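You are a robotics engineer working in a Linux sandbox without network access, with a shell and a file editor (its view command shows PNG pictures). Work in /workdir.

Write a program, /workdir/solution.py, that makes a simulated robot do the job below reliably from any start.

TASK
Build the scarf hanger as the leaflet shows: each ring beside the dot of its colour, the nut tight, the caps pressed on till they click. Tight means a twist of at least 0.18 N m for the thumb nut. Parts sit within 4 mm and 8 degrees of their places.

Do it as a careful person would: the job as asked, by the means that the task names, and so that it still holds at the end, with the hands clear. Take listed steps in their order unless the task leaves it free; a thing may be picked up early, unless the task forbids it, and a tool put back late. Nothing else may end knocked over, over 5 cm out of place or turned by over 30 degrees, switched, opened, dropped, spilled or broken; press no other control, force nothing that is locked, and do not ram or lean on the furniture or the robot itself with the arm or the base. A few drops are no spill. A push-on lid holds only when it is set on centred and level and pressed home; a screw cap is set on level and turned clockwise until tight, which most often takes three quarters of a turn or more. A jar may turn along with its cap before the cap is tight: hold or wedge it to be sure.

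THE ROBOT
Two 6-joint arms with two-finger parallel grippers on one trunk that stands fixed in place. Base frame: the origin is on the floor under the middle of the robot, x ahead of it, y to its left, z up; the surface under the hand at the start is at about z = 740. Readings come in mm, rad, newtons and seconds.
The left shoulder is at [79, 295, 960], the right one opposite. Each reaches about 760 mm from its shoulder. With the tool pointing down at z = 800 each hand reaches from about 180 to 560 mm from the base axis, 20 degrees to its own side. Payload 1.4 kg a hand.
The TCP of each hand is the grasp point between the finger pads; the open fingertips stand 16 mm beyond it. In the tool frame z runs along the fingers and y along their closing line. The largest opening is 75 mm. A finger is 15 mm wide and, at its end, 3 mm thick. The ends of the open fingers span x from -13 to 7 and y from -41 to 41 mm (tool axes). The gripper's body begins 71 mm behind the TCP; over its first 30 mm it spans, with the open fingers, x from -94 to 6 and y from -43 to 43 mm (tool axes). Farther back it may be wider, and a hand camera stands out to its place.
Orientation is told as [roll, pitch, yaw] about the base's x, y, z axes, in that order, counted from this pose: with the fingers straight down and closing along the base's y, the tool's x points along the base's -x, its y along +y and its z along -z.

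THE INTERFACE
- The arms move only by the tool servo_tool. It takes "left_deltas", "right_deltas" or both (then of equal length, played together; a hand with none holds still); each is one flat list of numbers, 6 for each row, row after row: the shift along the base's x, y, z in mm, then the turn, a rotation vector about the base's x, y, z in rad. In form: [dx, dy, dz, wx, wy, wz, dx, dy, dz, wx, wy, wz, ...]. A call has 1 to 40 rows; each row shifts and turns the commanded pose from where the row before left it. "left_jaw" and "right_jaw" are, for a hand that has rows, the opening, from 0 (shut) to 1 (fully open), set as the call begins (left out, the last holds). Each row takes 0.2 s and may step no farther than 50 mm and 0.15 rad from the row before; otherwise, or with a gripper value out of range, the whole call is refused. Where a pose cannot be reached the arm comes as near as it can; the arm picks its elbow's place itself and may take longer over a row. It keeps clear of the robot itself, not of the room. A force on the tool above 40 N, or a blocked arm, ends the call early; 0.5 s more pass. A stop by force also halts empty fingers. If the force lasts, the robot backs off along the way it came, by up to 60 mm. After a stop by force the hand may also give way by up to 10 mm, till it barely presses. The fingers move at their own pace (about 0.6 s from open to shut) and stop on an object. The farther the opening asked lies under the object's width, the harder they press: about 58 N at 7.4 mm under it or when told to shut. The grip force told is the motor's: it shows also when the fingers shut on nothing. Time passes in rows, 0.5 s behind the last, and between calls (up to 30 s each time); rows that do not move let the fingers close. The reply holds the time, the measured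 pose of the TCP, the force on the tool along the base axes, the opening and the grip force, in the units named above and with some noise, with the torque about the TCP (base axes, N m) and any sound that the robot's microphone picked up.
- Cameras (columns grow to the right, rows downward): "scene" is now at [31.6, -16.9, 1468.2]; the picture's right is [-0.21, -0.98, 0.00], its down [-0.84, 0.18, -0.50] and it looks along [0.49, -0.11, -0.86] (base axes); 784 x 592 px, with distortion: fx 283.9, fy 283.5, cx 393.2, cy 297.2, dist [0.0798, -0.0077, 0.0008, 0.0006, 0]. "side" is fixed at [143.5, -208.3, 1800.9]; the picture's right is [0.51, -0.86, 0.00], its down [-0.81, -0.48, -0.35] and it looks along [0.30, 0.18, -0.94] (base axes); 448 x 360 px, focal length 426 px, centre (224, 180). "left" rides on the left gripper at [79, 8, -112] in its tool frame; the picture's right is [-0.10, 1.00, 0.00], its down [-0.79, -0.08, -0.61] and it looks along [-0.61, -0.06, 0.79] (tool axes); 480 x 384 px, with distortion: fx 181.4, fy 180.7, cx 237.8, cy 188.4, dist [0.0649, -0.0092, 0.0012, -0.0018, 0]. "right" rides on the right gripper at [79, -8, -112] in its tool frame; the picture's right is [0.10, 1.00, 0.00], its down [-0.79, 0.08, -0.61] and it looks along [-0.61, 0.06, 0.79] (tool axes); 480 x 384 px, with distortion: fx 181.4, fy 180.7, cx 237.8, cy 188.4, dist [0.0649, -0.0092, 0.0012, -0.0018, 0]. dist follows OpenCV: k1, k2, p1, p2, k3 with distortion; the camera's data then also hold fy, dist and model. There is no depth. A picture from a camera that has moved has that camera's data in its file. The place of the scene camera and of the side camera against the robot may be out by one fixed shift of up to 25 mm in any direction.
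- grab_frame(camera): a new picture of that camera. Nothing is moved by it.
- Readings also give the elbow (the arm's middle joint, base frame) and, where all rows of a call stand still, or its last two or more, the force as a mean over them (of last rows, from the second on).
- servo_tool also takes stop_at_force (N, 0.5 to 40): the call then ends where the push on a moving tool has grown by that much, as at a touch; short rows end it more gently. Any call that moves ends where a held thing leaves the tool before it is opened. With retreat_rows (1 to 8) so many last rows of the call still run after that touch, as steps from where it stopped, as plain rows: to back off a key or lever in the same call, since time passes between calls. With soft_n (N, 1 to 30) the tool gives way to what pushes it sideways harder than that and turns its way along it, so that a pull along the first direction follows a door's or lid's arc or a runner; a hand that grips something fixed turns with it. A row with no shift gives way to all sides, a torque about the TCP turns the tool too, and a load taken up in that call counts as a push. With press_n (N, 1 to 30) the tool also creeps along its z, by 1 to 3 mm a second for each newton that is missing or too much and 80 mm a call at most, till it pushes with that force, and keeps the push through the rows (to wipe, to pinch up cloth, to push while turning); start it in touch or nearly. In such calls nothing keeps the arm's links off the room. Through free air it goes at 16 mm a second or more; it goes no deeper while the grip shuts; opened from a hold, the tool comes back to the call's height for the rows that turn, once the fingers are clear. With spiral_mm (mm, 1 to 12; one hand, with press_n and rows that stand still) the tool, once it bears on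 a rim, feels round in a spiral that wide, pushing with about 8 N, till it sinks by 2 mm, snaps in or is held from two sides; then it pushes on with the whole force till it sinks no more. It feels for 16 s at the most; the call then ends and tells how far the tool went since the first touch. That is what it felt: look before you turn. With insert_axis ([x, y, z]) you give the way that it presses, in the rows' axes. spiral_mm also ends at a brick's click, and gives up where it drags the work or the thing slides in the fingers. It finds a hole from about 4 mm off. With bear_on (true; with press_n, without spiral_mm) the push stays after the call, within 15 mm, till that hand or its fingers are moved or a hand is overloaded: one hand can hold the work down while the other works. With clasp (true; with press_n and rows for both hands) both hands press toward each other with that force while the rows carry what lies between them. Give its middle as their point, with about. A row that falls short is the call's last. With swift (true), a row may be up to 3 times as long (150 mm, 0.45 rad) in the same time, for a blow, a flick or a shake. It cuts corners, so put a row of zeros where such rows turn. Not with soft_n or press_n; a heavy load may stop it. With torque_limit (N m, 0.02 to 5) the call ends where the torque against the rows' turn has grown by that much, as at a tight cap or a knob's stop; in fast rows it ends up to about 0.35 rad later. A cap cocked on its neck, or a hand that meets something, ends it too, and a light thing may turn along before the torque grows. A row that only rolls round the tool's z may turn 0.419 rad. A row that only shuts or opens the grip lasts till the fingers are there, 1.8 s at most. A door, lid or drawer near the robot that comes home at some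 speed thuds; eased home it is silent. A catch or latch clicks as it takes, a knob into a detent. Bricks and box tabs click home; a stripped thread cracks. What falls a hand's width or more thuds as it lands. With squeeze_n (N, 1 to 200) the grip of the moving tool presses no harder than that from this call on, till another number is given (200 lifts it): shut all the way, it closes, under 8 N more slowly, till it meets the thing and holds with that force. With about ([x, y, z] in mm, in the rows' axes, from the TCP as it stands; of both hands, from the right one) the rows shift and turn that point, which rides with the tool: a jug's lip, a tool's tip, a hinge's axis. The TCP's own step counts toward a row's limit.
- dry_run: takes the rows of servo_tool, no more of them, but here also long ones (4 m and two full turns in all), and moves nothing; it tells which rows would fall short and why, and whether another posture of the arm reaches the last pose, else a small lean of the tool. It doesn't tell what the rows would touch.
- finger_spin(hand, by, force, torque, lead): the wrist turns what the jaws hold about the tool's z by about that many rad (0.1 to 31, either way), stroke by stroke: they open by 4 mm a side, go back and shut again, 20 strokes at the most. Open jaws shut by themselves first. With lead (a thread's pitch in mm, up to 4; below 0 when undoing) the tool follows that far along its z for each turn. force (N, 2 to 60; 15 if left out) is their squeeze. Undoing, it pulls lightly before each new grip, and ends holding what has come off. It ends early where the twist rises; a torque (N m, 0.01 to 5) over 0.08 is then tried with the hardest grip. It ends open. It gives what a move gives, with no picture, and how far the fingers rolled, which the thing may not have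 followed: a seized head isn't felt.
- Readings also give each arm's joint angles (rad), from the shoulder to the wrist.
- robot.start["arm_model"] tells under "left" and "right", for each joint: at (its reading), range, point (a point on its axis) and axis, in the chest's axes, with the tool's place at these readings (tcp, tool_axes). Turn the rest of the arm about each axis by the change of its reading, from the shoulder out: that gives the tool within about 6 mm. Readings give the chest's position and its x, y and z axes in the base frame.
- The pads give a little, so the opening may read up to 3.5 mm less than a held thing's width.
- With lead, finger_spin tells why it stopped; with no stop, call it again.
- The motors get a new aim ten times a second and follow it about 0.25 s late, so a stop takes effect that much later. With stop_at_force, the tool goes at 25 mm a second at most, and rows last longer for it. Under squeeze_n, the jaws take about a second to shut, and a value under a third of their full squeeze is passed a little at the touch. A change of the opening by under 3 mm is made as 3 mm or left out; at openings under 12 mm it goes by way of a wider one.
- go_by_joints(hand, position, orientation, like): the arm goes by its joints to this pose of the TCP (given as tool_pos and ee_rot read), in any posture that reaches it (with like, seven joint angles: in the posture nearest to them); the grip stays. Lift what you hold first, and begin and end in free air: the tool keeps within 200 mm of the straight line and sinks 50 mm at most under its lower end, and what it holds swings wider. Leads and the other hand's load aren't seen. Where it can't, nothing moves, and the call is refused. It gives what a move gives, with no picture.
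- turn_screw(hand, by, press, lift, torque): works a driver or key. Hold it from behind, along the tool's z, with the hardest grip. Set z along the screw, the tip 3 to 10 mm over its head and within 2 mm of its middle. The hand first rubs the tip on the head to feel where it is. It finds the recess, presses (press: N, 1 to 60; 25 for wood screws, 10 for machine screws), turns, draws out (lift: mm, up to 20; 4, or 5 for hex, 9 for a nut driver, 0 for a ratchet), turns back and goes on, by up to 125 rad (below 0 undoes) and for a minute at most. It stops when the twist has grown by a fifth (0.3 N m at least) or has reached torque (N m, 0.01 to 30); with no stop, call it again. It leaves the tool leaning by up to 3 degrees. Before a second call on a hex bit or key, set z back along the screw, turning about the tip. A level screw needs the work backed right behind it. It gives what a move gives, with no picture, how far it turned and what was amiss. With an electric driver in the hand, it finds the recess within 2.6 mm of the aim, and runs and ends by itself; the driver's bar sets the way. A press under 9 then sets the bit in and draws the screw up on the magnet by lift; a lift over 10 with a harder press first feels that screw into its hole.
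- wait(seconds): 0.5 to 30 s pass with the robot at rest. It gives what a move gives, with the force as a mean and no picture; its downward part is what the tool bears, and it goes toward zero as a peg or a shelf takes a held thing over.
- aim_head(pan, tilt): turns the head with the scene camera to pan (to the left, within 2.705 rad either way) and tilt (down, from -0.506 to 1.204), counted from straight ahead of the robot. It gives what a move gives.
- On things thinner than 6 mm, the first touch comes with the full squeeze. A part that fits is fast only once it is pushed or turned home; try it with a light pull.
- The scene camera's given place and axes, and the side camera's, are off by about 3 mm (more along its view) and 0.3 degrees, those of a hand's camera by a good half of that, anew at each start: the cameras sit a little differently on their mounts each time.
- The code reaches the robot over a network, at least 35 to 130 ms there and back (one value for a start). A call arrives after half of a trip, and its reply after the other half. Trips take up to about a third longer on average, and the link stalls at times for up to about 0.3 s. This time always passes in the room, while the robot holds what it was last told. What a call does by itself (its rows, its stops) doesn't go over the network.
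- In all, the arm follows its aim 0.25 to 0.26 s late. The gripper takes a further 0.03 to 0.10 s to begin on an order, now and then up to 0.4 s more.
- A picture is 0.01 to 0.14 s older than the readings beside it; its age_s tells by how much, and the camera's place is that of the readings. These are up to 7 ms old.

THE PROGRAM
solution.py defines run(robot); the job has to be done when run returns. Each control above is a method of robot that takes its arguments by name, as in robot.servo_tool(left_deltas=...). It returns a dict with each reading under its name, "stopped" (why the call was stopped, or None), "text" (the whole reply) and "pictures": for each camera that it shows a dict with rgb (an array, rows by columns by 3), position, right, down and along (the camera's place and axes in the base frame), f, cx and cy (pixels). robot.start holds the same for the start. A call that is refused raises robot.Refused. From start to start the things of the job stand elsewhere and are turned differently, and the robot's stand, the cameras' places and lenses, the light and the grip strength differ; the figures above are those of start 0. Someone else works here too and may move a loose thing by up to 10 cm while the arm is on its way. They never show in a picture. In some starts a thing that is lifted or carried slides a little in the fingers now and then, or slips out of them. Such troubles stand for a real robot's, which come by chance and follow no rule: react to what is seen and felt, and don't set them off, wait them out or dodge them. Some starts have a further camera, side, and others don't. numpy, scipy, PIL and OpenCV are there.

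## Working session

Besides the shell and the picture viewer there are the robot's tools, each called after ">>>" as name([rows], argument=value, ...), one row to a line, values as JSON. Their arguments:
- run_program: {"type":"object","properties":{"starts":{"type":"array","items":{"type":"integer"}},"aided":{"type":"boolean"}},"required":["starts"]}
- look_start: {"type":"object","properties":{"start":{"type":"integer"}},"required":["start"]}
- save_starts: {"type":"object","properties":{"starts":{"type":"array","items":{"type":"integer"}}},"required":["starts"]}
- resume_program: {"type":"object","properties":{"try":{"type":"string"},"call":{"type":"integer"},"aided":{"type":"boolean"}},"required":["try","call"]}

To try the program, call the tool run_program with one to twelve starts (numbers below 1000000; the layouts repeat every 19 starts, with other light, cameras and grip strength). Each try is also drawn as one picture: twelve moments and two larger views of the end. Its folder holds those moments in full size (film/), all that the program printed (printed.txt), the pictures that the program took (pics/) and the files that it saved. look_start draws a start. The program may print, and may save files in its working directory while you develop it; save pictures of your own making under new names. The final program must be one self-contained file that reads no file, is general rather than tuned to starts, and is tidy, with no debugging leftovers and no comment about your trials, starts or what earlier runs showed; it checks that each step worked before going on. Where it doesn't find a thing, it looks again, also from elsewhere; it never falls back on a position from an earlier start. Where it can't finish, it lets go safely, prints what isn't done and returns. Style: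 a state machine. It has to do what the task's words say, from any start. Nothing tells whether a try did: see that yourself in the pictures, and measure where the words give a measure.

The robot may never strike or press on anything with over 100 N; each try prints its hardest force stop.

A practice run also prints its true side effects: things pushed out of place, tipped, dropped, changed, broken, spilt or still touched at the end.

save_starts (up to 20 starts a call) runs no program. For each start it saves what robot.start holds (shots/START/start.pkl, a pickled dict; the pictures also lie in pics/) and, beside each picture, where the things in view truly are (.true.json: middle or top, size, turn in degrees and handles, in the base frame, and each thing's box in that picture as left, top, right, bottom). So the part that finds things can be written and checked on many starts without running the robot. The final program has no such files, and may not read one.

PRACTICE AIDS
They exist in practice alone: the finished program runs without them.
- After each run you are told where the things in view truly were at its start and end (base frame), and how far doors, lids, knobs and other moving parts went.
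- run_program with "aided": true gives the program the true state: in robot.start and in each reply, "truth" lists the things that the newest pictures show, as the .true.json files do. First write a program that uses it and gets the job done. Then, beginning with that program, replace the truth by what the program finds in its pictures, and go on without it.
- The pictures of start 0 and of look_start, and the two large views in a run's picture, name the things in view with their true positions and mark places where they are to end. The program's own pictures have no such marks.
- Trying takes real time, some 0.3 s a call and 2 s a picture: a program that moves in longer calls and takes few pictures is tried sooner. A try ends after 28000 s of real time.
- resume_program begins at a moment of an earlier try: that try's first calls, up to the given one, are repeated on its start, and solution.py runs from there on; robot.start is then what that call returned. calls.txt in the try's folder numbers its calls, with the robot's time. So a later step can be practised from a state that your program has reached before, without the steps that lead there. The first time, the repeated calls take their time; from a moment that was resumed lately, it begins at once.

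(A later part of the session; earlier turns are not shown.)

```bash
cd /workdir && cat src/e_bench.py src/f_survey.py
```

```text
# ---------------------------------------------------------------- the bench

TIGHT, ROOMY, WIDE = -8, 8, 34


class Obstacles:
    """The heights above the table that the hands and what they hold must stay over."""
    LOW, STEP = np.array([-200.0, -1100.0]), 2.0

    def __init__(self, heights=None):
        self.heights = np.zeros((650, 1100), np.float32) if heights is None else heights.copy()

    def add(self, corners, height, margin):
        corners = (corners[:, None, :2] + disc_points((0, 0), margin + 1, 8)).reshape(-1, 2)
        cells = np.round((corners - self.LOW) / self.STEP).astype(np.int32)[:, ::-1]
        mask = cv2.fillConvexPoly(np.zeros(self.heights.shape, np.uint8), cv2.convexHull(cells), 1)
        np.maximum(self.heights, height, out=self.heights, where=mask > 0)

    def add_thing(self, kind, T, margin=2.5):
        for piece in kind.pieces:
            self.add(carry(T, np.c_[piece, np.zeros(len(piece))]), T[2, 3] - TABLE + kind.height + 1.5, margin)

    def clear(self, points):
        """Whether all points of each set are in free air."""
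        cells = np.round((points[..., :2] - self.LOW) / self.STEP).astype(int)
        heights = self.heights[cells[..., 0].clip(0, 649), cells[..., 1].clip(0, 1099)]
        return (points[..., 2] - TABLE >= heights).all(-1)

    def allow(self, hand, stances, width, load=np.zeros((0, 3)), room=0.0):
        """Which stances the arm can take without touching anything; load is in the tool's frame."""
        tools = tool_at(stances)
        joints = inverse(hand, tools)
        allowed = joint_room(joints) > room
        ends = forward(hand, joints[allowed])[1]
        spine = np.stack([(ends[:, 1] + 2 * ends[:, 2]) / 3, ends[:, 2], ends[:, 3]], 1)
        girth = np.array([[45, 0, 0], [30, 35, -10], [30, -35, -10], [0, 45, 0], [0, -45, 0], [0, 0, -45]])
        points = np.concatenate([carry(tools[allowed], np.vstack([*fingers(width), PALM, load])),
                                 (spine[:, :, None] + girth).reshape(len(spine), 18, 3)], 1)
        allowed[allowed] = self.clear(points)
        return allowed


def between(a, b, count):
    return a[..., None, :] + (b - a)[..., None, :] * np.linspace(0, 1, count + 1)[1:, None]


def slide(start, goal, count=12):
    """Poses on the straight way from one pose to another."""
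    return nudged(start, np.linspace(0, 1, count)[:, None] * gap(goal, start))


def bar_apart(A, B):
    """About how far the ends of the bar lie apart in two poses."""
    return norm(gap(A, B) * [1, 1, 0, 0, 0, 200], axis=-1)


def effort(a, b):
    return norm((b - a) * [1, 1, 1, 150, 200], axis=-1)


class Part:
    """A part that lies loose."""

    def __init__(self, kind, pose):
        self.kind, self.pose = kind, pose

    @property
    def place(self):
        return carry(self.pose, [self.kind.middle])[0, :2]


class Seat:
    """Where a part belongs, in the bar's frame, and how high over that it meets the tip of its pin."""

    def __init__(self, kind, x, y, z, lift):
        self.kind, self.pose, self.lift = kind, flat(x, y, 0, z), lift
        self.filled = self.done = False


def seats_in_order(colours):
    return ([Seat(HOOK, 0, STUD_Y, 0, STUD_TOP - TAB_FOOT), Seat(DISC, 0, STUD_Y, BAR_TOP, STUD_TOP - BAR_TOP),
             Seat(NUT, 0, STUD_Y, BAR_TOP + DISC_TOP, STUD_TOP - BAR_TOP - DISC_TOP)]
            + [Seat(RINGS[colour], x, PEG_Y, 0, PEG_TOP - TAB_FOOT) for x, colour in zip(PEG_XS, colours)]
            + [Seat(CAP, x, PEG_Y, BAR_TOP, PEG_TOP - BAR_TOP) for x in PEG_XS])


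def hide_thing(view, kind, T, margin=3):
    for piece in kind.pieces:
        view.hide(carry(T, np.vstack([np.c_[piece, np.full(len(piece), z)] for z in (0, kind.height)])), margin)


class Bench:
    """Where everything stands, in the frame that the scene camera gives."""

    def __init__(self, bar, colours, low, high, leaflet):
        self.bar, self.colours, self.low, self.high, self.leaflet = bar, colours, low, high, leaflet
        self.bar_outline = np.vstack([BAR.outline] + [dot_outline(*dot) for dot in enumerate(colours)])
        self.parts, self.seats = [], seats_in_order(colours)
        self.fixed = {slack: self.furniture(16 + slack) for slack in (TIGHT, 0, ROOMY, WIDE)}
        x, y = np.meshgrid(np.arange(low[0], high[0], 7), np.arange(low[1], high[1], 7))
        self.bare = np.stack([x.ravel(), y.ravel(), np.full(x.size, TABLE)], -1)

    def furniture(self, margin):
        fixed = Obstacles()
        fixed.add(box_points(self.high[0], 1200, -1200, 1200), 2000, margin)
        fixed.add(box_points(0, 1200, self.high[1] + 110, 1200), 100, margin)
        fixed.add(box_points(0, 1200, -1200, self.low[1] - 150), 100, margin)
        for rise in np.linspace(0, LEAFLET_HEIGHT, 12):
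            back = LEAFLET_HEIGHT * LEAFLET_LEAN + 4 if rise else LEAFLET_DEPTH
            slab = box_points(-LEAFLET_WIDTH / 2, LEAFLET_WIDTH / 2, rise * LEAFLET_LEAN, back)
            fixed.add(carry(self.leaflet, np.c_[slab, np.zeros(4)]), rise + margin + 10, margin)
        return fixed

    def seated(self):
        return [(seat.kind, self.bar @ seat.pose) for seat in self.seats if seat.filled]

    def things(self, without=None):
        return self.seated() + [(part.kind, part.pose) for part in self.parts if part is not without]

    def reserved(self, site):
        """The room that the hanger needs on the table: at its site, and for the bar's way there."""
        zone = Obstacles()
        for seat in self.seats:
            if not seat.filled and not seat.kind.is_round:
                zone.add_thing(seat.kind, site @ seat.pose, 12)
        for T in slide(self.bar, site) if site is not self.bar else []:
            for kind, seat in [(BAR, np.eye(4))] + [(seat.kind, seat.pose) for seat in self.seats if seat.filled]:
                zone.add_thing(kind, T @ seat, 12)
        return zone

    def obstacles(self, without=None, slack=0):
        """What is in the way, with so much slack beyond the usual margins."""
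        obstacles = Obstacles(self.fixed[slack].heights)
        if without is not BAR:
            obstacles.add_thing(BAR, self.bar, 1.0 + slack / 4)
            for x, y, top in [(x, PEG_Y, PEG_TOP) for x in PEG_XS] + [(0, STUD_Y, STUD_TOP)]:
                obstacles.add(carry(self.bar, [[x, y, 0]]), top + 1.5, 3)
        for kind, T in self.things(without):
            obstacles.add_thing(kind, T, 2.5 + slack / 4)
        return obstacles

    def fit_bar(self, view, held=()):
        """The bar's fit in a view, near its known pose and leaving out what parts cover."""
        hidden = view.hidden.copy()
        for kind, T in self.things() + list(held):
            hide_thing(view, kind, T, 2)
        fit = best_fit(view, self.bar_outline, self.bar, np.array([3, 3, 1.5, 0.005, 0.005, 0.015]), 2)
        if fit.share < 0.65:
            wider = seek_bar(view, self.bar_outline, self.bar, np.array([10, 10, 1, 0.003, 0.003, 0.06]))
            fit = max(fit, wider, key=lambda fit: fit.count)
        note("bar", fit, view)
        view.hidden = hidden
        return fit

    def hide_leaflet(self, view):
        for low, high in zip(np.linspace(-0.5, 0.5, 5), np.linspace(-0.25, 0.5, 4)):
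            x, y = np.meshgrid(np.linspace(low, high, 4) * LEAFLET_WIDTH, np.linspace(0, LEAFLET_HEIGHT, 8))
            view.hide(carry(self.leaflet @ LEAFLET_UPRIGHT, np.c_[x.ravel(), y.ravel(), np.zeros(x.size)]))

    def prepared(self, view):
        self.hide_leaflet(view)
        view.balance(self.bare)
        return view

    def overhang(self, points):
        """How far each set of points reaches beyond the table's edges."""
        return np.maximum(self.low - points[..., :2], points[..., :2] - self.high).max((-1, -2))

    def route(self, hand, obstacles, start, goal, width, load=np.zeros((0, 3))):
        """Stances from start to goal, straight or by way of one or two others. A load stays over the table."""
        def passable(a, b):
            stances = between(*np.broadcast_arrays(a, b), int(effort(a, b).max() / 14) + 2)[..., :-1, :]
            free = obstacles.allow(hand, stances, width, load, room=-0.03)
            if len(load):
                free &= stances[..., 0] > min(self.low[0] + 15, start[0] - 1, goal[0] - 1)
            return free.all(-1)

        corners = [] if passable(start[None], goal)[0] else None
        chance = np.random.default_rng(0)
        for height in (goal[2], goal[2] + 40, goal[2] + 120):
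            if corners is not None:
                break
            ends = np.array([start, goal])
            vias = chance.uniform(ends.min(0) - (180, 80, 0, 0.4, 0.2), ends.max(0) + (20, 80, 0, 0.4, 0.2), (400, 5))
            vias[:, 2] = np.maximum(vias[:, 2], height)
            vias = vias[obstacles.allow(hand, vias, width, load, room=0.05)][:120]
            if not len(vias):
                continue
            firsts, lasts = vias[passable(start, vias)], vias[passable(vias, goal)]
            pairs = np.array([(a, b) for a in firsts for b in lasts]).reshape(-1, 2, 5)
            lengths = effort(start, pairs[:, 0]) + effort(pairs[:, 0], pairs[:, 1]) + effort(pairs[:, 1], goal)
            for some in np.array_split(pairs[np.argsort(lengths)][:400], 10):
                good = some[passable(some[:, 0], some[:, 1])] if len(some) else some
                if len(good):
                    corners = list(good[0])
                    break
        if corners is None:
            return None
        stances = []
        for a, b in zip([start] + corners, corners + [goal]):
            stances += list(between(a, b, int(effort(a, b) / 20) + 1))
        return np.array(stances)


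# ---------------------------------------------------------------- the survey

def find_bar(view, low, high):
    """The bar's fit in a picture from afar."""
    fits = [seek_bar(view, BAR.outline, T, np.array([10, 10, 10, 0.003, 0.003, 0.04]))
            for _, T in TopView(view, low, high, BAR_TOP).matches(BAR, 3)]
    best = max(fits, key=lambda fit: fit.count, default=None)
    if best is None or best.count < 90:
        raise Trouble("the bar is not in sight")
    return best


def sightings(view, top, kind, count):
    """Up to so many parts of a kind that lie in a top view, the surest first."""
    found = []
    for score, T in top.matches(kind, count + 2):
        fit = Fit(view, kind.outline, T, lying_spread(kind, 4), (2.5, 1.5, 1.5))
        note("cand", kind.name, float(score), fit)
        if score > (0.7 if kind is CAP else 0.38):
            found.append((score + fit.share / 2, Part(kind, levelled(fit.pose))))
    return [part for _, part in sorted(found, key=lambda pair: -pair[0])][:count]


def table_view(bench, view, low=-np.inf, high=np.inf):
    """A top view of the table between low and high, without the hanger."""
    for kind, T in [(BAR, bench.bar)] + bench.seated():
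        hide_thing(view, kind, T)
    return TopView(view, np.maximum(low, bench.low - (10, 70)), np.minimum(high, bench.high + (0, 70)))


def find_parts(bench, view):
    """Renews the list of loose parts from a view of the whole table. What it hides stays as it was known."""
    top, wanted, parts = table_view(bench, view), [seat.kind for seat in bench.seats if not seat.filled], []
    for kind in dict.fromkeys(wanted):
        found = sightings(view, top, kind, wanted.count(kind))
        found += [part for part in bench.parts if part.kind is kind and not top.shows(part.place)
                  and all(norm(part.place - other.place) > 12 for other in found)]
        parts += found[:wanted.count(kind)]
    bench.parts = parts


def outlooks(bench, arm, low, high, marks, slack):
    """Free stances between low and high, and which of the marks the hand's camera shows well from each."""
    stances = np.random.default_rng(0).uniform(low, high, (5000, 5))
    stances = stances[bench.obstacles(slack=slack).allow(arm.hand, stances, WIDE_OPEN, room=0.15)][:400]
    shown = []
    for tool in tool_at(stances):
        view = arm.masked(arm.lens, tool, WIDE_OPEN)
        bench.hide_leaflet(view)
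        shown.append(view.shows(view.project(marks), 25) & (norm(marks - view.pose[:3, 3], axis=1) < 300))
    return stances, np.array(shown)


def calibration_stances(bench, arm):
    """Stances as unlike as can be that show much of the bar, the one farthest from the leaflet first."""
    x, y = bench.bar[:2, 3]
    stances, shown = outlooks(bench, arm, (x - 220, y - 280, 55, -2.6, -0.1), (x + 120, y + 280, 120, 2.6, 0.45),
                              carry(bench.bar, BAR.outline[:, [0, 1, 5]]), WIDE)
    stances = stances[shown.sum(1) >= min(120, np.quantile(shown.sum(1), 0.8))]
    joints = inverse(arm.hand, tool_at(stances)) * [2, 2, 2, 1.5, 2, 0.7]
    chosen = [int(np.argmin(stances[:, 0]))]
    while len(chosen) < 7:
        chosen.append(int(norm(joints[:, None] - joints[chosen], axis=-1).min(1).argmax()))
    tour = [chosen.pop(0)]
    while chosen:
        tour.append(chosen.pop(int(effort(stances[chosen], stances[tour[-1]]).argmin())))
    return stances[tour]
```

```bash
cd /workdir && cat src/g_plan.py
```

```text
# ---------------------------------------------------------------- planning

PITCHES = np.radians([0, 8, 16, 24, 32, 40, 47])
GRIP_HEIGHT, LOOK_HEIGHT = 2.0, 30.0


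def grasps_round(middle, radius, width, degrees):
    """Grasps as (x, y, tool yaw, width) that close toward the middle of a circle, both ways round."""
    return [(*(middle + radius * np.array([np.cos(a), np.sin(a)])), a + side, width)
            for a in np.radians(degrees) for side in (-np.pi / 2, np.pi / 2)]


RING_GRASPS = np.array(grasps_round(RING_MIDDLE, 0, 2 * RING_OUT, range(-48, 49, 12))
                       + grasps_round(RING_MIDDLE, RING_OUT - 3, 6.0, range(-210, 31, 15)))
BAR_GRASPS = np.array([(side * x, (back - 37.5) / 2, yaw, back + 37.5)
                       for x, back in ((117, 16), (182, 0)) for side in (-1, 1) for yaw in (0, np.pi)])
GRASPS = {BAR: BAR_GRASPS,
          HOOK: np.array(grasps_round(BOW_MIDDLE, (BOW_OUT + BOW_IN) / 2, BOW_OUT - BOW_IN, range(-10, 171, 12))),
          **{ring: RING_GRASPS for ring in RINGS.values()},
          **{kind: np.array(grasps_round(np.zeros(2), 0, width, range(0, 180, 12)))
             for kind, width in ((DISC, 36), (NUT, 28), (CAP, 17))}}


def opening(width):
    return np.minimum(width + 18, WIDE_OPEN)


def grasp_stances(poses, grasps, pitches):
    """Stances by pose, grasp and pitch."""
    stances = np.zeros(poses.shape[:-2] + (len(grasps), len(pitches), 5))
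    stances[..., :3] = carry(poses, np.c_[grasps[:, :2], np.full(len(grasps), GRIP_HEIGHT - TABLE)])[..., None, :]
    stances[..., 3] = wrapped(yaw_of(poses)[..., None] + grasps[:, 2])[..., None]
    stances[..., 4] = pitches
    return stances


def handling_costs(hand, kind, poses, obstacles, room=0.06):
    """How awkward it is to take or set down a part, by pose, grasp and pitch."""
    grasps = GRASPS[kind]
    stances = grasp_stances(poses, grasps, PITCHES)
    allowed = np.zeros(stances.shape[:-1], bool)
    for width in set(grasps[:, 3]):
        some = stances[:, grasps[:, 3] == width]
        allowed[:, grasps[:, 3] == width] = obstacles.allow(hand, some, opening(width), room=room)
    above = stances[allowed] + (0, 0, LOOK_HEIGHT, 0, 0)
    allowed[allowed] = obstacles.allow(hand, above, opening(grasps[:, 3].min()), room=room - 0.03)
    cramp = np.maximum(0.35 - joint_room(inverse(hand, tool_at(stances))), 0)
    return np.where(allowed, (PITCHES / 0.8) ** 2 + cramp, np.inf)


@functools.cache
def seating_costs(arm, kind):
    """What it adds, by grasp and pitch, to have to bring a part's hole exactly over its pin."""
    grasps, costs = GRASPS[kind], 3 * (PITCHES / 0.8) ** 2
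    if kind.is_round:
        return costs
    costs = np.tile(costs, (len(grasps), 1))
    tab = np.c_[box_points(-9, 9, -9, 9), np.full(4, 11)]
    for width in set(grasps[:, 3]):
        view = arm.masked(arm.lens, np.eye(4), width)
        grips = inv(tool_at(grasp_stances(flat(0, 0), grasps[grasps[:, 3] == width], PITCHES))) @ flat(0, 0)
        hidden = 1 - view.shows(view.project(carry(grips, tab)), 12).mean(-1)
        sight = carry(inv(grips), [view.pose[:3, 3]])[..., 0, :]
        slant = norm(sight[..., :2], axis=-1) / sight[..., 2]
        costs[grasps[:, 3] == width] += 4 * hidden + 0.25 * slant ** 2
    return costs


def footprint(kind, margin):
    """Points that cover a part and a margin round it."""
    corners = np.vstack([piece[::2] if len(piece) > 8 else piece for piece in kind.pieces])
    corners = np.vstack([corners, kind.middle[:2], (0, 0)])
    points = (corners[:, None] + np.vstack([disc_points((0, 0), margin, 6), (0, 0)])).reshape(-1, 2)
    return np.c_[points, np.zeros(len(points))]


def lies_in(zone, part):
    return not zone.clear(carry(levelled(part.pose), footprint(part.kind, 0)) + UP)


def free_spots(bench, kind, obstacles, count):
    """Some poses in which a part may be laid on the table, those that both arms reach first."""
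    chance = np.random.default_rng(0)
    places = chance.uniform(np.r_[bench.low, -np.pi], np.r_[bench.high, np.pi], (6000, 3))
    nearer, farther = np.sort([norm(places[:, :2] - ARM_BASE[hand][:2], axis=1) for hand in HANDS], 0)
    places = places[np.argsort(np.maximum(farther, 560) + chance.exponential(150, len(places)) + 999 * (nearer > 540))]
    poses = flat(places[:, 0], places[:, 1], places[:, 2] * (not kind.is_round))
    points = carry(poses, footprint(kind, 9)) + UP
    return poses[obstacles.clear(points) & (bench.overhang(points) < -6)][:count]


class Hop:
    """One carry of a part: by which arm and grasp, and to which pose on the table or to which seat."""

    def __init__(self, part, arm, grasp, pitch, goal, end_grasp, seat, cost):
        self.part, self.arm, self.grasp, self.pitch = part, arm, grasp, pitch
        self.goal, self.end_grasp, self.seat, self.cost = goal, end_grasp, seat, cost


def plan_hop(bench, arms, part, zone, seat=None, slack=0):
    """The first carry of the easiest chain that takes a part to its seat, by way of up to two spots on the
    table where it changes hands or grasp. Without a seat, the carry to a spot outside the zone."""
    kind, obstacles, roomy = part.kind, bench.obstacles(part, slack), bench.obstacles(part, ROOMY)
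    taken = Obstacles(np.maximum(roomy.heights, zone.heights))
    known = np.array([part.pose] + ([bench.bar @ seat.pose] if seat else []))
    for spot_count in (0, 160, 400) if seat else (160, 400):
        poses = np.r_[known, free_spots(bench, kind, taken, spot_count)]
        spots = slice(len(known), None)
        costs = np.stack([np.r_[handling_costs(arm.hand, kind, known, obstacles),
                                handling_costs(arm.hand, kind, poses[spots], roomy, room=0.16)] for arm in arms], 1)
        to_go = np.full(len(poses), np.inf)
        if seat:
            costs[1] += [np.broadcast_to(seating_costs(arm, kind), costs.shape[2:]) for arm in arms]
            to_go[1] = 0
        else:
            to_go[spots] = norm(poses[spots, :2, 3] - part.pose[:2, 3], axis=1) / 500
        # A round part need not be set down with the yaw that it was taken with.
        links = costs.min(2, keepdims=True) if kind.is_round else costs
        shape, links = links.shape, links.reshape(len(poses), -1)
        for _ in range(2 if seat else 0):
            to_go[spots] = 1 + (links[spots] + (links + to_go[:, None]).min(0)).min(1)
        totals = 1 + links[0] + links + to_go[:, None]
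        if totals.min() < (5 if spot_count else 2.2):
            break
    if not np.isfinite(totals.min()):
        return None
    node, k, first, pitch = np.unravel_index(totals.argmin(), shape)
    last = first
    if kind.is_round:
        yaws = GRASPS[kind][:, 2]
        twist = np.abs(wrapped(yaws + yaw_of(poses[node]) - (yaws + yaw_of(poses[0]))[:, None]))
        both = costs[0, k, :, pitch, None] + costs[node, k, :, pitch] + 0.02 * twist
        first, last = np.unravel_index(both.argmin(), both.shape)
    return Hop(part, arms[k], GRASPS[kind][first], PITCHES[pitch], poses[node], GRASPS[kind][last],
               seat if node < len(known) else None, totals.min())


def plan_slide(bench, arms, site, obstacles):
    """The easiest way to slide the bar to a site."""
    way = slide(bench.bar, site, 4)
    costs = np.array([handling_costs(arm.hand, BAR, way, obstacles).max(0) for arm in arms])
    costs += np.abs(BAR_GRASPS[:, :1]) / 300
    k, grasp, pitch = np.unravel_index(costs.argmin(), costs.shape)
    return Hop(None, arms[k], BAR_GRASPS[grasp], PITCHES[pitch], site, BAR_GRASPS[grasp], None, costs.min())


SPIN_RADIUS, NUT_GRIP_HEIGHT, NUT_OPENING = 116.0, BAR_TOP + DISC_TOP + 3, 42.0


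def longest_stroke(hand, stud, obstacles):
    """The widest range of yaws through which a hand can turn over the stud."""
    yaws = np.arange(-3.1, 3.1, 0.1)
    stances = np.stack(np.broadcast_arrays(*stud[:2], NUT_GRIP_HEIGHT, yaws, 0.0), -1)
    free = (obstacles.allow(hand, stances, NUT_OPENING, room=0.1)
            & obstacles.allow(hand, at_height(stances, 50), NUT_OPENING, room=0.03))
    runs = np.flatnonzero(np.diff(np.r_[0, free, 0])).reshape(-1, 2)
    first, end = max(runs, key=np.diff, default=(0, 1))
    return yaws[first], yaws[end - 1]


def steadying_stance(hand, bar, stud, obstacles):
    """Where a hand can best hold its end of the bar down, clear of the hand that turns the nut."""
    obstacles = Obstacles(obstacles.heights)
    obstacles.add(disc_points(stud[:2], SPIN_RADIUS), 2000, 16)
    end = 184 * np.sign(bar[1, 0] * ARM_BASE[hand][1])
    spots = np.array([(end, -20, yaw, 0) for yaw in np.radians(range(0, 360, 15))])
    stances = at_height(grasp_stances(bar, spots, PITCHES).reshape(-1, 5), BAR_TOP + 4)
    stances = stances[obstacles.allow(hand, stances, 0, room=0.1)
                      & obstacles.allow(hand, at_height(stances, 40), 0, room=0.03)]
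    if not len(stances):
        return None
    nearest = norm(carry(tool_at(stances), PALM)[..., :2] - stud[:2], axis=-1).min(-1)
    room = joint_room(inverse(hand, tool_at(stances)))
    return stances[np.argmin(stances[:, 4] + 2 * np.maximum(0.4 - room, 0) + np.maximum(165 - nearest, 0) / 30)]


class Tightening:
    """How one arm turns the nut, from the high yaw to the low one, while its peer holds the bar."""

    def __init__(self, arm, bar, obstacles):
        self.arm, self.stud = arm, carry(bar, [[0, STUD_Y, 0]])[0]
        self.low, self.high = longest_stroke(arm.hand, self.stud, obstacles)
        self.steady = steadying_stance(arm.peer.hand, bar, self.stud, obstacles)
        possible = self.steady is not None and self.high - self.low > 0.8
        self.cost = 4 / (self.high - self.low) - 1 + self.steady[4] if possible else np.inf


def building_cost(bench, arms, site, seats):
    """How awkward it is to fill these seats with the bar at a site."""
    clamped = bench.seats[2].done
    shapes = [carry(site @ seat.pose, footprint(seat.kind, 0)) for seat in bench.seats if seat.filled or seat in seats]
    overhang = bench.overhang(np.vstack([carry(site, footprint(BAR, 0))] + shapes[clamped:]))
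    points = np.vstack([carry(site, footprint(BAR, 0))] + shapes) + UP
    if overhang > 20 or not bench.fixed[TIGHT].clear(points):
        return np.inf
    cost = max(overhang + 14, 0) / 8 + clamped * max(bench.overhang(points), 0) / 40 + (not bench.fixed[ROOMY].clear(points))
    for kind in dict.fromkeys(seat.kind for seat in seats):
        poses = np.array([site @ seat.pose for seat in seats if seat.kind is kind])
        costs = [handling_costs(arm.hand, kind, poses, bench.fixed[0]) + seating_costs(arm, kind) for arm in arms]
        cost += np.min(costs, (0, 2, 3)).sum()
        if kind is NUT:
            cost += min(Tightening(arm, site, bench.fixed[0]).cost for arm in arms)
    return cost


def choose_site(bench, arms):
    """Where to go on building: where the bar lies, unless it is much easier elsewhere. The bar may be
    moved again between the work at the stud and the work at the pegs."""
    stages = [[seat for seat in seats if not seat.done] for seats in (bench.seats[:3], bench.seats[3:])]
    now, *later = [seats for seats in stages if seats]

    def cost_at(site, limit):
        cost = building_cost(bench, arms, site, now)
        if cost < limit:
            zone = bench.reserved(site)
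            cost += sum(lies_in(zone, part) for part in bench.parts)
            cost += sum(min(building_cost(bench, arms, site, seats), 5) for seats in later)
        return cost

    best, least = bench.bar, cost_at(bench.bar, np.inf)
    x, y, yaw = *bench.bar[:2, 3], yaw_of(bench.bar)
    sites = np.array([flat(x + dx, y + dy, yaw + share * (np.sign(yaw) * np.pi / 2 - yaw))
                      for dx in range(-180, 141, 10) for dy in (0, -35, 35, -70, 70) for share in (1, 0.5)])
    moves = 2.5 + bar_apart(sites, bench.bar) / 100
    for move, site in sorted(zip(moves, sites), key=lambda pair: pair[0]):
        if move < least:
            cost = move + cost_at(site, least - move)
            if cost < least and np.isfinite(plan_slide(bench, arms, site, bench.fixed[0]).cost):
                best, least = site, cost
    note("site", least, gap(best, bench.bar))
    return best


def grasp_room(bench, arms, part):
    """The room on the table that a hand would need to take a part if nothing else lay near."""
    costs = np.array([handling_costs(arm.hand, part.kind, part.pose[None], bench.fixed[TIGHT])[0] for arm in arms])
    _, grasp, pitch = np.unravel_index(costs.argmin(), costs.shape)
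    grasp = GRASPS[part.kind][grasp]
    tool = tool_at(grasp_stances(part.pose, grasp[None], PITCHES[[pitch]])[0, 0])
    room = Obstacles()
    for point in carry(tool, np.vstack([*fingers(opening(grasp[3])), PALM])):
        if point[2] < TABLE + 18:
            room.add(point[None], 18, 10)
    return room


def plan_fetch(bench, arms, parts, zone, seat=None):
    """The easiest carry that brings one of the parts nearer to the seat, or without a seat out of the zone.
    That may be to take away a part that lies in the hand's way."""
    for slack in (0, TIGHT):
        hops = [hop for part in parts if (hop := plan_hop(bench, arms, part, zone, seat, slack))]
        if hops:
            return min(hops, key=lambda hop: hop.cost)
    for part in parts:
        room = grasp_room(bench, arms, part)
        both = Obstacles(np.maximum(room.heights, zone.heights))
        for other in bench.parts:
            if other is not part and lies_in(room, other) and (hop := plan_hop(bench, arms, other, both, slack=TIGHT)):
                return hop
    raise Trouble(f"no hand can bring the {parts[0].kind.name} to its place")
```

```bash
cd /workdir && cat src/h_job.py
```

```text
# ---------------------------------------------------------------- the job

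PARKED = {"left": np.array([215.0, 520.0, 220.0, 0.6, 0.0]), "right": np.array([215.0, -520.0, 220.0, -0.6, 0.0])}
HEAD_AIMS = ((0.0, 0.95), (-0.15, 0.85), (0.15, 1.05))
SNUG_TWIST, FINAL_TWIST = 0.12, 0.36
PATIENCE, MOST_STEPS = 10, 400


class Hold:
    """A part in a hand. Its grip is its pose in the tool's frame."""

    def __init__(self, arm, kind, grasp, lying, view):
        self.arm, self.kind, self.width = arm, kind, arm.width
        self.pivot = flat(*grasp[:2], 0, 0)
        self.outline = kind.outline - np.r_[grasp[:2], np.zeros(9)]
        self.grip = inv(arm.tool) @ lying
        self.grip[1, 3] -= (self.grip @ self.pivot)[1, 3]
        self.grip = self.first_grip = self.fitted(view, [2.0, 0.4, 0.2, 0.003, 0.003, 0.09])

    @property
    def pose(self):
        return self.arm.tool @ self.grip

    def load(self):
        rim = self.kind.rim[::4, :2]
        return carry(self.grip, np.c_[rim, np.zeros(len(rim))])

    def fitted(self, view, spread):
        """The grip that a view shows. The spread is along the pads, across them and upward."""
        spread = np.array(spread) * [1, 1, 1, 1, 1, 0.01 if self.kind.is_round else 1]
        frame = flat(0, 0, self.arm.stance[3], 0)
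        fit = best_fit(view.within(frame), self.outline, inv(frame) @ self.pose @ self.pivot, spread)
        note("grip", fit, view.within(frame), gap(fit.pose, inv(frame) @ self.pose @ self.pivot), self.arm.width)
        return inv(self.arm.tool) @ frame @ fit.pose @ inv(self.pivot)

    def follow(self, view):
        """Keeps up with the part as it slides or tips in the fingers."""
        spread = [2.0, 0.3, 0.1, 0.003, 0.01, 1] if self.kind.is_round else [1.2, 0.25, 0.5, 0.012, 0.035, 0.02]
        step = gap(self.fitted(view, spread), self.grip)
        self.grip = nudged(self.grip, step * (0.5 if self.kind.is_round and norm(step[:3]) < 1.2 else 1))
        slid = gap(self.grip @ self.pivot, self.first_grip @ self.pivot)
        note("slid", slid[:3], np.degrees(slid[3:]))
        if norm(slid[:3]) > (3 if self.kind.is_round else 6) or norm(slid[3:]) > 0.14:
            raise Trouble(f"the {self.kind.name} has slid in the fingers")


class State(enum.Enum):
    EXPLORE = "find the bar, the table and the leaflet"
    CALIBRATE = "learn where an arm truly is"
    SURVEY = "find the bar and the loose parts again"
    PLAN = "choose the next step"
    SEARCH = "look for a missing part with the hands' cameras"
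    SLIDE = "slide the bar to where there is room"
    PICK = "take a part"
    LAY = "set the part down on the table"
    MOUNT = "put the part on its pin"
    TIGHTEN = "turn the nut tight"
    PRESS = "press a cap home"
    RECOVER = "let go safely after a trouble"
    FINISH = "clear the hands and tell what is not done"
    END = "stop"


class Builder:
    """The state machine. Each state has a method of its name, which gives the next state."""

    def __init__(self, robot):
        self.robot, self.state = robot, State.EXPLORE
        self.arms = left, right = [Arm(robot, hand) for hand in HANDS]
        left.peer, right.peer = right, left
        self.bench = self.hop = self.hold = self.site = None
        self.scene_drop, self.setbacks, self.relocating = 0.0, 0, False

    def run(self):
        for step in itertools.count():
            if self.state is State.END:
                break
            if step == MOST_STEPS:
                self.setbacks, self.state = PATIENCE + 1, State.RECOVER
            checkpoint(self)
            try:
                self.state = getattr(self, self.state.name.lower())()
            except (Trouble, self.robot.Refused) as trouble:
                print(f"Trying to {self.state.value}: {trouble}.")
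                self.setbacks += 1
                self.state = State.RECOVER if self.setbacks <= PATIENCE + 3 else State.FINISH

    @property
    def seat(self):
        """The first seat whose part is not yet fast."""
        return next((seat for seat in self.bench.seats if not seat.done), None)

    # -------- moving and looking

    def travel(self, arm, goal, width=None, load=np.zeros((0, 3)), slack=0):
        for slack in (slack, TIGHT):
            stances = self.bench.route(arm.hand, self.bench.obstacles(slack=slack), arm.stance, goal,
                                       arm.width if width is None else width, load)
            if stances is not None:
                return arm.move(tool_at(stances), width=width, rest=2)
        raise Trouble(f"the {arm.hand} hand has no free way")

    def park(self):
        for arm in self.arms:
            if effort(arm.stance, PARKED[arm.hand]) > 50:
                self.travel(arm, PARKED[arm.hand])

    def scene(self):
        view = View(self.robot.grab_frame(camera="scene")["pictures"]["scene"])
        view.pose[2, 3] -= self.scene_drop
        return view

    def look(self, arm):
        return self.bench.prepared(arm.look())

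    def sight_bar(self, view):
        """The bar's pose as a hand's view shows it."""
        fit = self.bench.fit_bar(view, [(self.hold.kind, self.hold.pose)] if self.hold else [])
        if fit.share < 0.5:
            raise Trouble("the bar is not where it was")
        self.bench.bar = levelled(fit.pose)
        return fit.pose

    # -------- finding out

    def explore(self):
        for arm in self.arms:
            arm.move(tool_at(between(arm.stance, PARKED[arm.hand], 8)), width=WIDE_OPEN)
        pan, tilt = HEAD_AIMS[self.setbacks % len(HEAD_AIMS)]
        self.robot.aim_head(pan=pan, tilt=tilt)
        view = self.scene()
        x, y = np.meshgrid(np.arange(380, 560, 6), np.arange(-350, 350, 6))
        view.balance(np.c_[x.ravel(), y.ravel(), np.full(x.size, TABLE)])
        fit = find_bar(view, (200, -400), (760, 400))
        self.scene_drop += fit.pose[2, 3] - TABLE
        view.pose[2, 3] -= fit.pose[2, 3] - TABLE
        bar = levelled(fit.pose)
        low, high = find_table(view, bar)
        leaflet = find_leaflet(view, (low[0] + 150, bar[1, 3] - 250), (high[0] - 60, bar[1, 3] + 250))
        colours = read_dots(view, bar)
        if leaflet is None or colours is None:
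            raise Trouble("the leaflet or the dots are not in sight")
        self.bench = Bench(bar, colours, low, high, leaflet)
        note("bench", bar[:2, 3], np.degrees(yaw_of(bar)), low, high, leaflet[:2, 3], colours)
        return State.SURVEY

    def calibrate(self):
        bench, arm = self.bench, next(arm for arm in self.arms if not arm.calibration.done)
        arm.calibration = calibration = Calibration(arm.hand, arm.calibration.mount)
        for stance in calibration_stances(bench, arm):
            known = len(calibration.sightings)
            self.travel(arm, stance, slack=WIDE if known < 2 else 0)
            view = self.look(arm)
            spread = np.array([20, 20, 8, 0.05, 0.05, 0.06]) / (1 + known / 2)
            fit = seek_bar(view, bench.bar_outline, bench.bar, spread)
            note("bar", arm.hand, fit, view)
            if fit.count > 90 and fit.share > 0.65:
                note("calib", calibration.add(arm.reading, view, fit, bench.bar), fit.count)
        self.park()
        fit = bench.fit_bar(bench.prepared(self.scene()))
        if len(calibration.sightings) < 5 or fit.share < 0.5 or bar_apart(fit.pose, bench.bar) > 3:
            raise Trouble("the bar has not stayed in sight and in place")
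        calibration.done = True
        return State.PLAN

    def survey(self):
        self.park()
        if self.setbacks > PATIENCE:
            return State.FINISH
        bench, view = self.bench, self.bench.prepared(self.scene())
        fit = bench.fit_bar(view)
        if fit.share < 0.5:
            fit = find_bar(view, bench.low - 40, bench.high)
        bench.bar = levelled(fit.pose)
        find_parts(bench, view)
        note("survey", view, fit, [part.kind.name[:2] for part in bench.parts])
        return State.PLAN

    def search(self):
        bench, kind = self.bench, self.seat.kind
        marks = bench.bare[::5]
        worth = np.where(bench.prepared(self.scene()).shows(self.scene().project(marks)), 1.0, 5.0)
        views = [outlooks(bench, arm, (*bench.low - 100, 60, -2.2, 0), (*bench.high, 130, 2.2, 0.7), marks, ROOMY)
                 for arm in self.arms]
        for _ in range(10):
            arm, (stances, shown) = max(zip(self.arms, views), key=lambda pair: (pair[1][1] @ worth).max())
            best = np.argmax(shown @ worth)
            worth[shown[best]] *= 0.1
            if effort(arm.peer.stance, PARKED[arm.peer.hand]) > 50:
                self.park()
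            self.travel(arm, stances[best], width=WIDE_OPEN)
            view = self.look(arm)
            found = sightings(view, table_view(bench, view, view.pose[:2, 3] - 260, view.pose[:2, 3] + 260), kind, 1)
            note("search", view, stances[best], len(found))
            if found:
                bench.parts += found
                self.park()
                return State.PLAN
        raise Trouble(f"the {kind.name} is nowhere to be seen")

    def plan(self):
        bench, seat = self.bench, self.seat
        if not all(arm.calibration.done for arm in self.arms):
            return State.CALIBRATE
        if seat is None:
            return State.FINISH
        if seat.filled:
            return State.TIGHTEN if seat.kind is NUT else State.PRESS
        if self.site is None or not self.relocating and bar_apart(self.site, bench.bar) > 15:
            self.site = choose_site(bench, self.arms)
            self.relocating = self.site is not bench.bar
        staying = not self.relocating
        zone = bench.reserved(bench.bar if staying else self.site)
        wanted = [part for part in bench.parts if part.kind is seat.kind]
        in_way = [part for part in bench.parts if lies_in(zone, part) and not (staying and part in wanted)]
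        if in_way and not (staying and seat.kind.is_round):
            self.hop = plan_fetch(bench, self.arms, in_way, zone)
        elif not staying:
            return State.SLIDE
        elif not wanted:
            return State.SEARCH
        else:
            self.hop = plan_fetch(bench, self.arms, wanted, zone, seat)
        hop = self.hop
        note("HOP", hop.part.kind.name, hop.arm.hand, hop.grasp, np.degrees(hop.pitch), hop.part.pose[:2, 3], hop.goal[:2, 3], bool(hop.seat), hop.cost)
        return State.PICK

    # -------- handling

    def take(self, hop, kind, lying):
        """Closes the fingers on what lies under them. Tells how high the table is there."""
        arm, tool = hop.arm, tool_at(grasp_stances(lying, hop.grasp[None], [hop.pitch])[0, 0])
        arm.approach(tool, (16, 9, 3))
        floor = arm.touch_down(3 + GRIP_HEIGHT)
        height = arm.stance[2]
        if height > 5:
            raise Trouble(f"a finger has landed on something beside the {kind.name}")
        arm.rise_to(floor + GRIP_HEIGHT)
        arm.servo(width=0, rest=4)
        note("shut", gap(arm.tool, tool)[:2], arm.tool[2, 3] - floor, height, arm.width)
        if not -4.5 < arm.width - hop.grasp[3] < 3:
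            raise Trouble(f"the fingers did not close on the {kind.name}")
        return TABLE + height

    def release(self, arm):
        arm.servo(width=arm.width + 14, rest=3, squeeze_n=200)
        self.hold = None
        arm.withdraw(32)

    def slide(self):
        bench = self.bench
        hop = plan_slide(bench, self.arms, self.site, bench.obstacles(BAR))
        if not np.isfinite(hop.cost):
            self.site = None
            raise Trouble("no hand can take the bar")
        arm, stance = hop.arm, grasp_stances(bench.bar, hop.grasp[None], [hop.pitch])[0, 0]
        self.travel(arm, at_height(stance, LOOK_HEIGHT), width=opening(hop.grasp[3]))
        self.sight_bar(self.look(arm))
        self.take(hop, BAR, bench.bar)
        for _ in range(3):
            self.sight_bar(self.look(arm))
            note("slide", gap(self.site, bench.bar))
            if bar_apart(self.site, bench.bar) < 5:
                break
            grip = inv(bench.bar) @ arm.calibration.true_tool(arm.command)
            if arm.servo(arm.calibration.reading_for(slide(bench.bar, self.site) @ grip), pace=0.2, rest=2):
                raise Trouble("the bar does not slide")
            bench.bar = self.site
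        self.relocating = False
        self.release(arm)
        return State.SURVEY

    def pick(self):
        hop, part = self.hop, self.hop.part
        arm, kind = hop.arm, part.kind
        stance = grasp_stances(part.pose, hop.grasp[None], [hop.pitch])[0, 0]
        self.travel(arm, at_height(stance, LOOK_HEIGHT), width=opening(hop.grasp[3]))
        view = self.look(arm)
        fit = best_fit(view, kind.outline, part.pose, lying_spread(kind, 4, 1.5))
        note("pick", kind.name, fit, view, gap(fit.pose, part.pose))
        if fit.share < 0.4:
            self.bench.parts.remove(part)
            raise Trouble(f"the {kind.name} is not where it was")
        part.pose = levelled(fit.pose)
        floor = self.take(hop, kind, part.pose)
        sight = carry(fit.pose, [kind.middle])[0] - view.pose[:3, 3]
        lying = nudged(levelled(fit.pose, fit.pose[2, 3]), np.r_[sight / sight[2] * (floor - fit.pose[2, 3]), 0, 0, 0])
        self.bench.parts.remove(part)
        self.hold = Hold(arm, kind, hop.grasp, lying, self.look(arm))
        arm.rise(30)
        return State.MOUNT if hop.seat else State.LAY

    def carry_to(self, lift):
        stance = grasp_stances(self.hop.goal, self.hop.end_grasp[None], [self.hop.pitch])[0, 0]
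        self.travel(self.hop.arm, stance + (0, 0, lift, 0, 0), load=self.hold.load())

    def lay(self):
        hold, arm = self.hold, self.hold.arm
        self.carry_to(26)
        arm.touch_down(hold.pose[2, 3] - TABLE - 2)
        arm.rise_to(arm.tool[2, 3] + 0.7)
        self.bench.parts.append(Part(hold.kind, levelled(hold.pose)))
        self.release(arm)
        return State.SURVEY

    # -------- mounting

    def sight_seat(self):
        """Where the held part has to go, by a new picture of it and of the bar."""
        hold, view = self.hold, self.look(self.hold.arm)
        hold.follow(view)
        bar = self.sight_bar(view)
        x, y, z = (bar @ self.seat.pose)[:3, 3]
        goal = flat(x, y, yaw_of(hold.pose if hold.kind.is_round else bar), z)
        note("sight", gap(hold.pose, goal)[:3], np.degrees(gap(hold.pose, goal)[3:]))
        return goal

    def hover(self, goal, offset):
        """Brings the held part's hole just over its pin, and tells where its seat is."""
        hold, arm = self.hold, self.hold.arm
        for stage in range(6):
            miss = gap(raised(goal, self.seat.lift + 2.5), hold.pose)[:3] + np.r_[offset, 0]
            if norm(miss[:2]) < 0.4 + 0.12 * stage and miss[2] > -2:
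                break
            if miss[2] > 1.2:
                arm.rise_to(arm.tool[2, 3] + miss[2] + 1)
            else:
                arm.shift(np.r_[0.7 * miss[:2], min(miss[2], 0) * 0.7, 0, 0, 0], pace=0.1)
            goal = self.sight_seat()
        return goal

    def thread(self):
        """Puts the held part's hole over its pin, trying again where it lands on the pin's tip."""
        hold, arm, lift = self.hold, self.hold.arm, self.seat.lift

        def depth():
            return goal[2, 3] + lift - hold.pose[2, 3]

        arm.move([raised(self.sight_seat() @ inv(hold.grip), lift + 7)])
        goal = self.sight_seat()
        for attempt in range(10):
            goal = self.hover(goal, 0.4 * np.sqrt(max(attempt - 1, 0)) * turn(2, 2.4 * attempt)[:2, 0])
            if hold.kind is CAP:
                return goal
            arm.rise(depth() - 6.5, pace=0.06, rest=2)
            note("SUNK", attempt, depth(), gap(hold.pose, goal)[:2], arm.push)
            if depth() < 3 and hold.kind.is_round:
                arm.turn_about(hold.pose[:3, 3], [0.2, -0.2, 0], rest=2)
                note("TWISTED", depth(), gap(hold.pose, goal)[:2], arm.push)
            goal = self.sight_seat()
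            note("DEPTH", depth(), gap(hold.pose, goal)[:2])
            if depth() > 3 and norm(gap(hold.pose, goal)[:2]) < 3:
                return goal
            arm.rise_to(arm.tool[2, 3] + max(depth(), 0) + 3.5)
            goal = self.sight_seat()
        raise Trouble(f"the {hold.kind.name} does not go on its pin")

    def mount(self):
        hold, arm, seat = self.hold, self.hold.arm, self.seat
        self.carry_to(seat.lift + 12)
        goal = self.thread()
        if seat.kind is CAP:
            return cap_experiment(self, goal)
        if seat.kind is not NUT:
            arm.touch_down(hold.pose[2, 3] - goal[2, 3])
            note("DOWN", gap(hold.pose, goal), arm.push)
            if hold.pose[2, 3] - goal[2, 3] > 2:
                arm.turn_about(goal[:3, 3], [0.1, -0.1, 0], rest=2)
                arm.touch_down(0)
                note("DOWN2", gap(hold.pose, goal), arm.push)
            if hold.pose[2, 3] - goal[2, 3] > 2:
                raise Trouble(f"the {seat.kind.name} does not sink into its seat")
        arm.rise_to(arm.tool[2, 3] + 0.7)
        self.release(arm)
        seat.filled = True
        view = self.look(arm)
        bar = self.sight_bar(view)
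        fit = best_fit(view, seat.kind.outline, bar @ seat.pose, np.array([0.5, 0.5, 3, 0.04, 0.04, 0.04]))
        note("SEATED", seat.kind.name, fit, view, gap(inv(bar) @ fit.pose, seat.pose))
        seat.done = seat.kind not in (NUT, CAP)
        self.setbacks = 0
        return State.SURVEY

    def stroke(self, plan, idle, snug):
        """Takes the nut and turns it, in one sweep while it runs free and by small steps once it is snug.
        Tells how hard it came to turn."""
        arm = plan.arm
        x, y, z = (self.sight_bar(self.look(arm)) @ self.seat.pose)[:3, 3]

        def commands(first, last):
            yaws = np.linspace(first, last, int(abs(last - first) / 0.12) + 2)[1:]
            return arm.calibration.reading_for(tool_at([(x, y, z - TABLE + 3, yaw, 0) for yaw in yaws]))

        arm.servo(commands(plan.high, plan.high), pace=0.2)
        arm.servo(width=0, rest=6, squeeze_n=40 if snug else 15)
        if not 22 < arm.width < 31:
            raise Trouble("the fingers did not close on the nut")
        twist = 0.0
        if snug:
            for yaw in plan.high - 0.07 * np.arange(10):
                arm.servo(commands(yaw, yaw - 0.07), rest=3)
                twist = arm.twist - np.median(idle or [0.05])
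                note("twist", arm.stance, twist, arm.peer.push)
                if twist > FINAL_TWIST:
                    break
            arm.servo(commands(yaw, arm.stance[3] + max(twist, 0) / 5), rest=2)
        elif arm.servo(commands(plan.high, plan.low), rest=2, torque_limit=SNUG_TWIST):
            twist = SNUG_TWIST
            arm.peer.rise(-12)
        else:
            idle.append(arm.twist)
        note("stroke", arm.stance, arm.twist, arm.peer.push, twist)
        arm.servo(width=NUT_OPENING, rest=3, squeeze_n=200)
        if twist <= FINAL_TWIST:
            arm.servo(commands(arm.stance[3], plan.high), rest=2)
        return twist

    def tighten(self):
        bench = self.bench
        plan = min((Tightening(arm, bench.bar, bench.obstacles()) for arm in self.arms), key=lambda plan: plan.cost)
        if not np.isfinite(plan.cost):
            raise Trouble("the nut is out of reach")
        arm, helper, idle, twist = plan.arm, plan.arm.peer, [], 0.0
        self.travel(helper, at_height(plan.steady, 40), width=0)
        helper.approach(tool_at(plan.steady), (14, 4))
        helper.touch_down(8)
        helper.rise(-7)
        self.travel(arm, np.r_[plan.stud[:2], 55, plan.high, 0], width=NUT_OPENING)
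        for _ in range(8 + int(50 / (plan.high - plan.low))):
            twist = self.stroke(plan, idle, twist >= SNUG_TWIST)
            if twist > FINAL_TWIST:
                self.seat.done, self.site, self.setbacks = True, None, 0
                arm.withdraw(32)
                helper.withdraw(32)
                return State.SURVEY
        self.setbacks += 3
        raise Trouble("the nut does not come tight")

    # -------- troubles and the end

    def recover(self):
        if self.bench is None:
            return State.EXPLORE
        if self.hold and self.hold.arm.width > self.hold.width / 2:
            hop, arm = self.hop, self.hold.arm
            arm.withdraw(max(TABLE + 45 - self.hold.pose[2, 3], 0))
            if hop.seat:
                hop.goal, hop.end_grasp, hop.seat = hop.part.pose, hop.grasp, None
            return State.LAY
        self.hold = None
        for arm in self.arms:
            if arm.stance[2] < 25:
                self.release(arm)
        return State.SURVEY

    def finish(self):
        seats = self.bench.seats if self.bench else seats_in_order(COLOURS)
        missing = [seat.kind.name for seat in seats if not seat.done]
        print("Not done: " + ", ".join(missing) + "." if missing else "The hanger is built.")
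        return State.END
```

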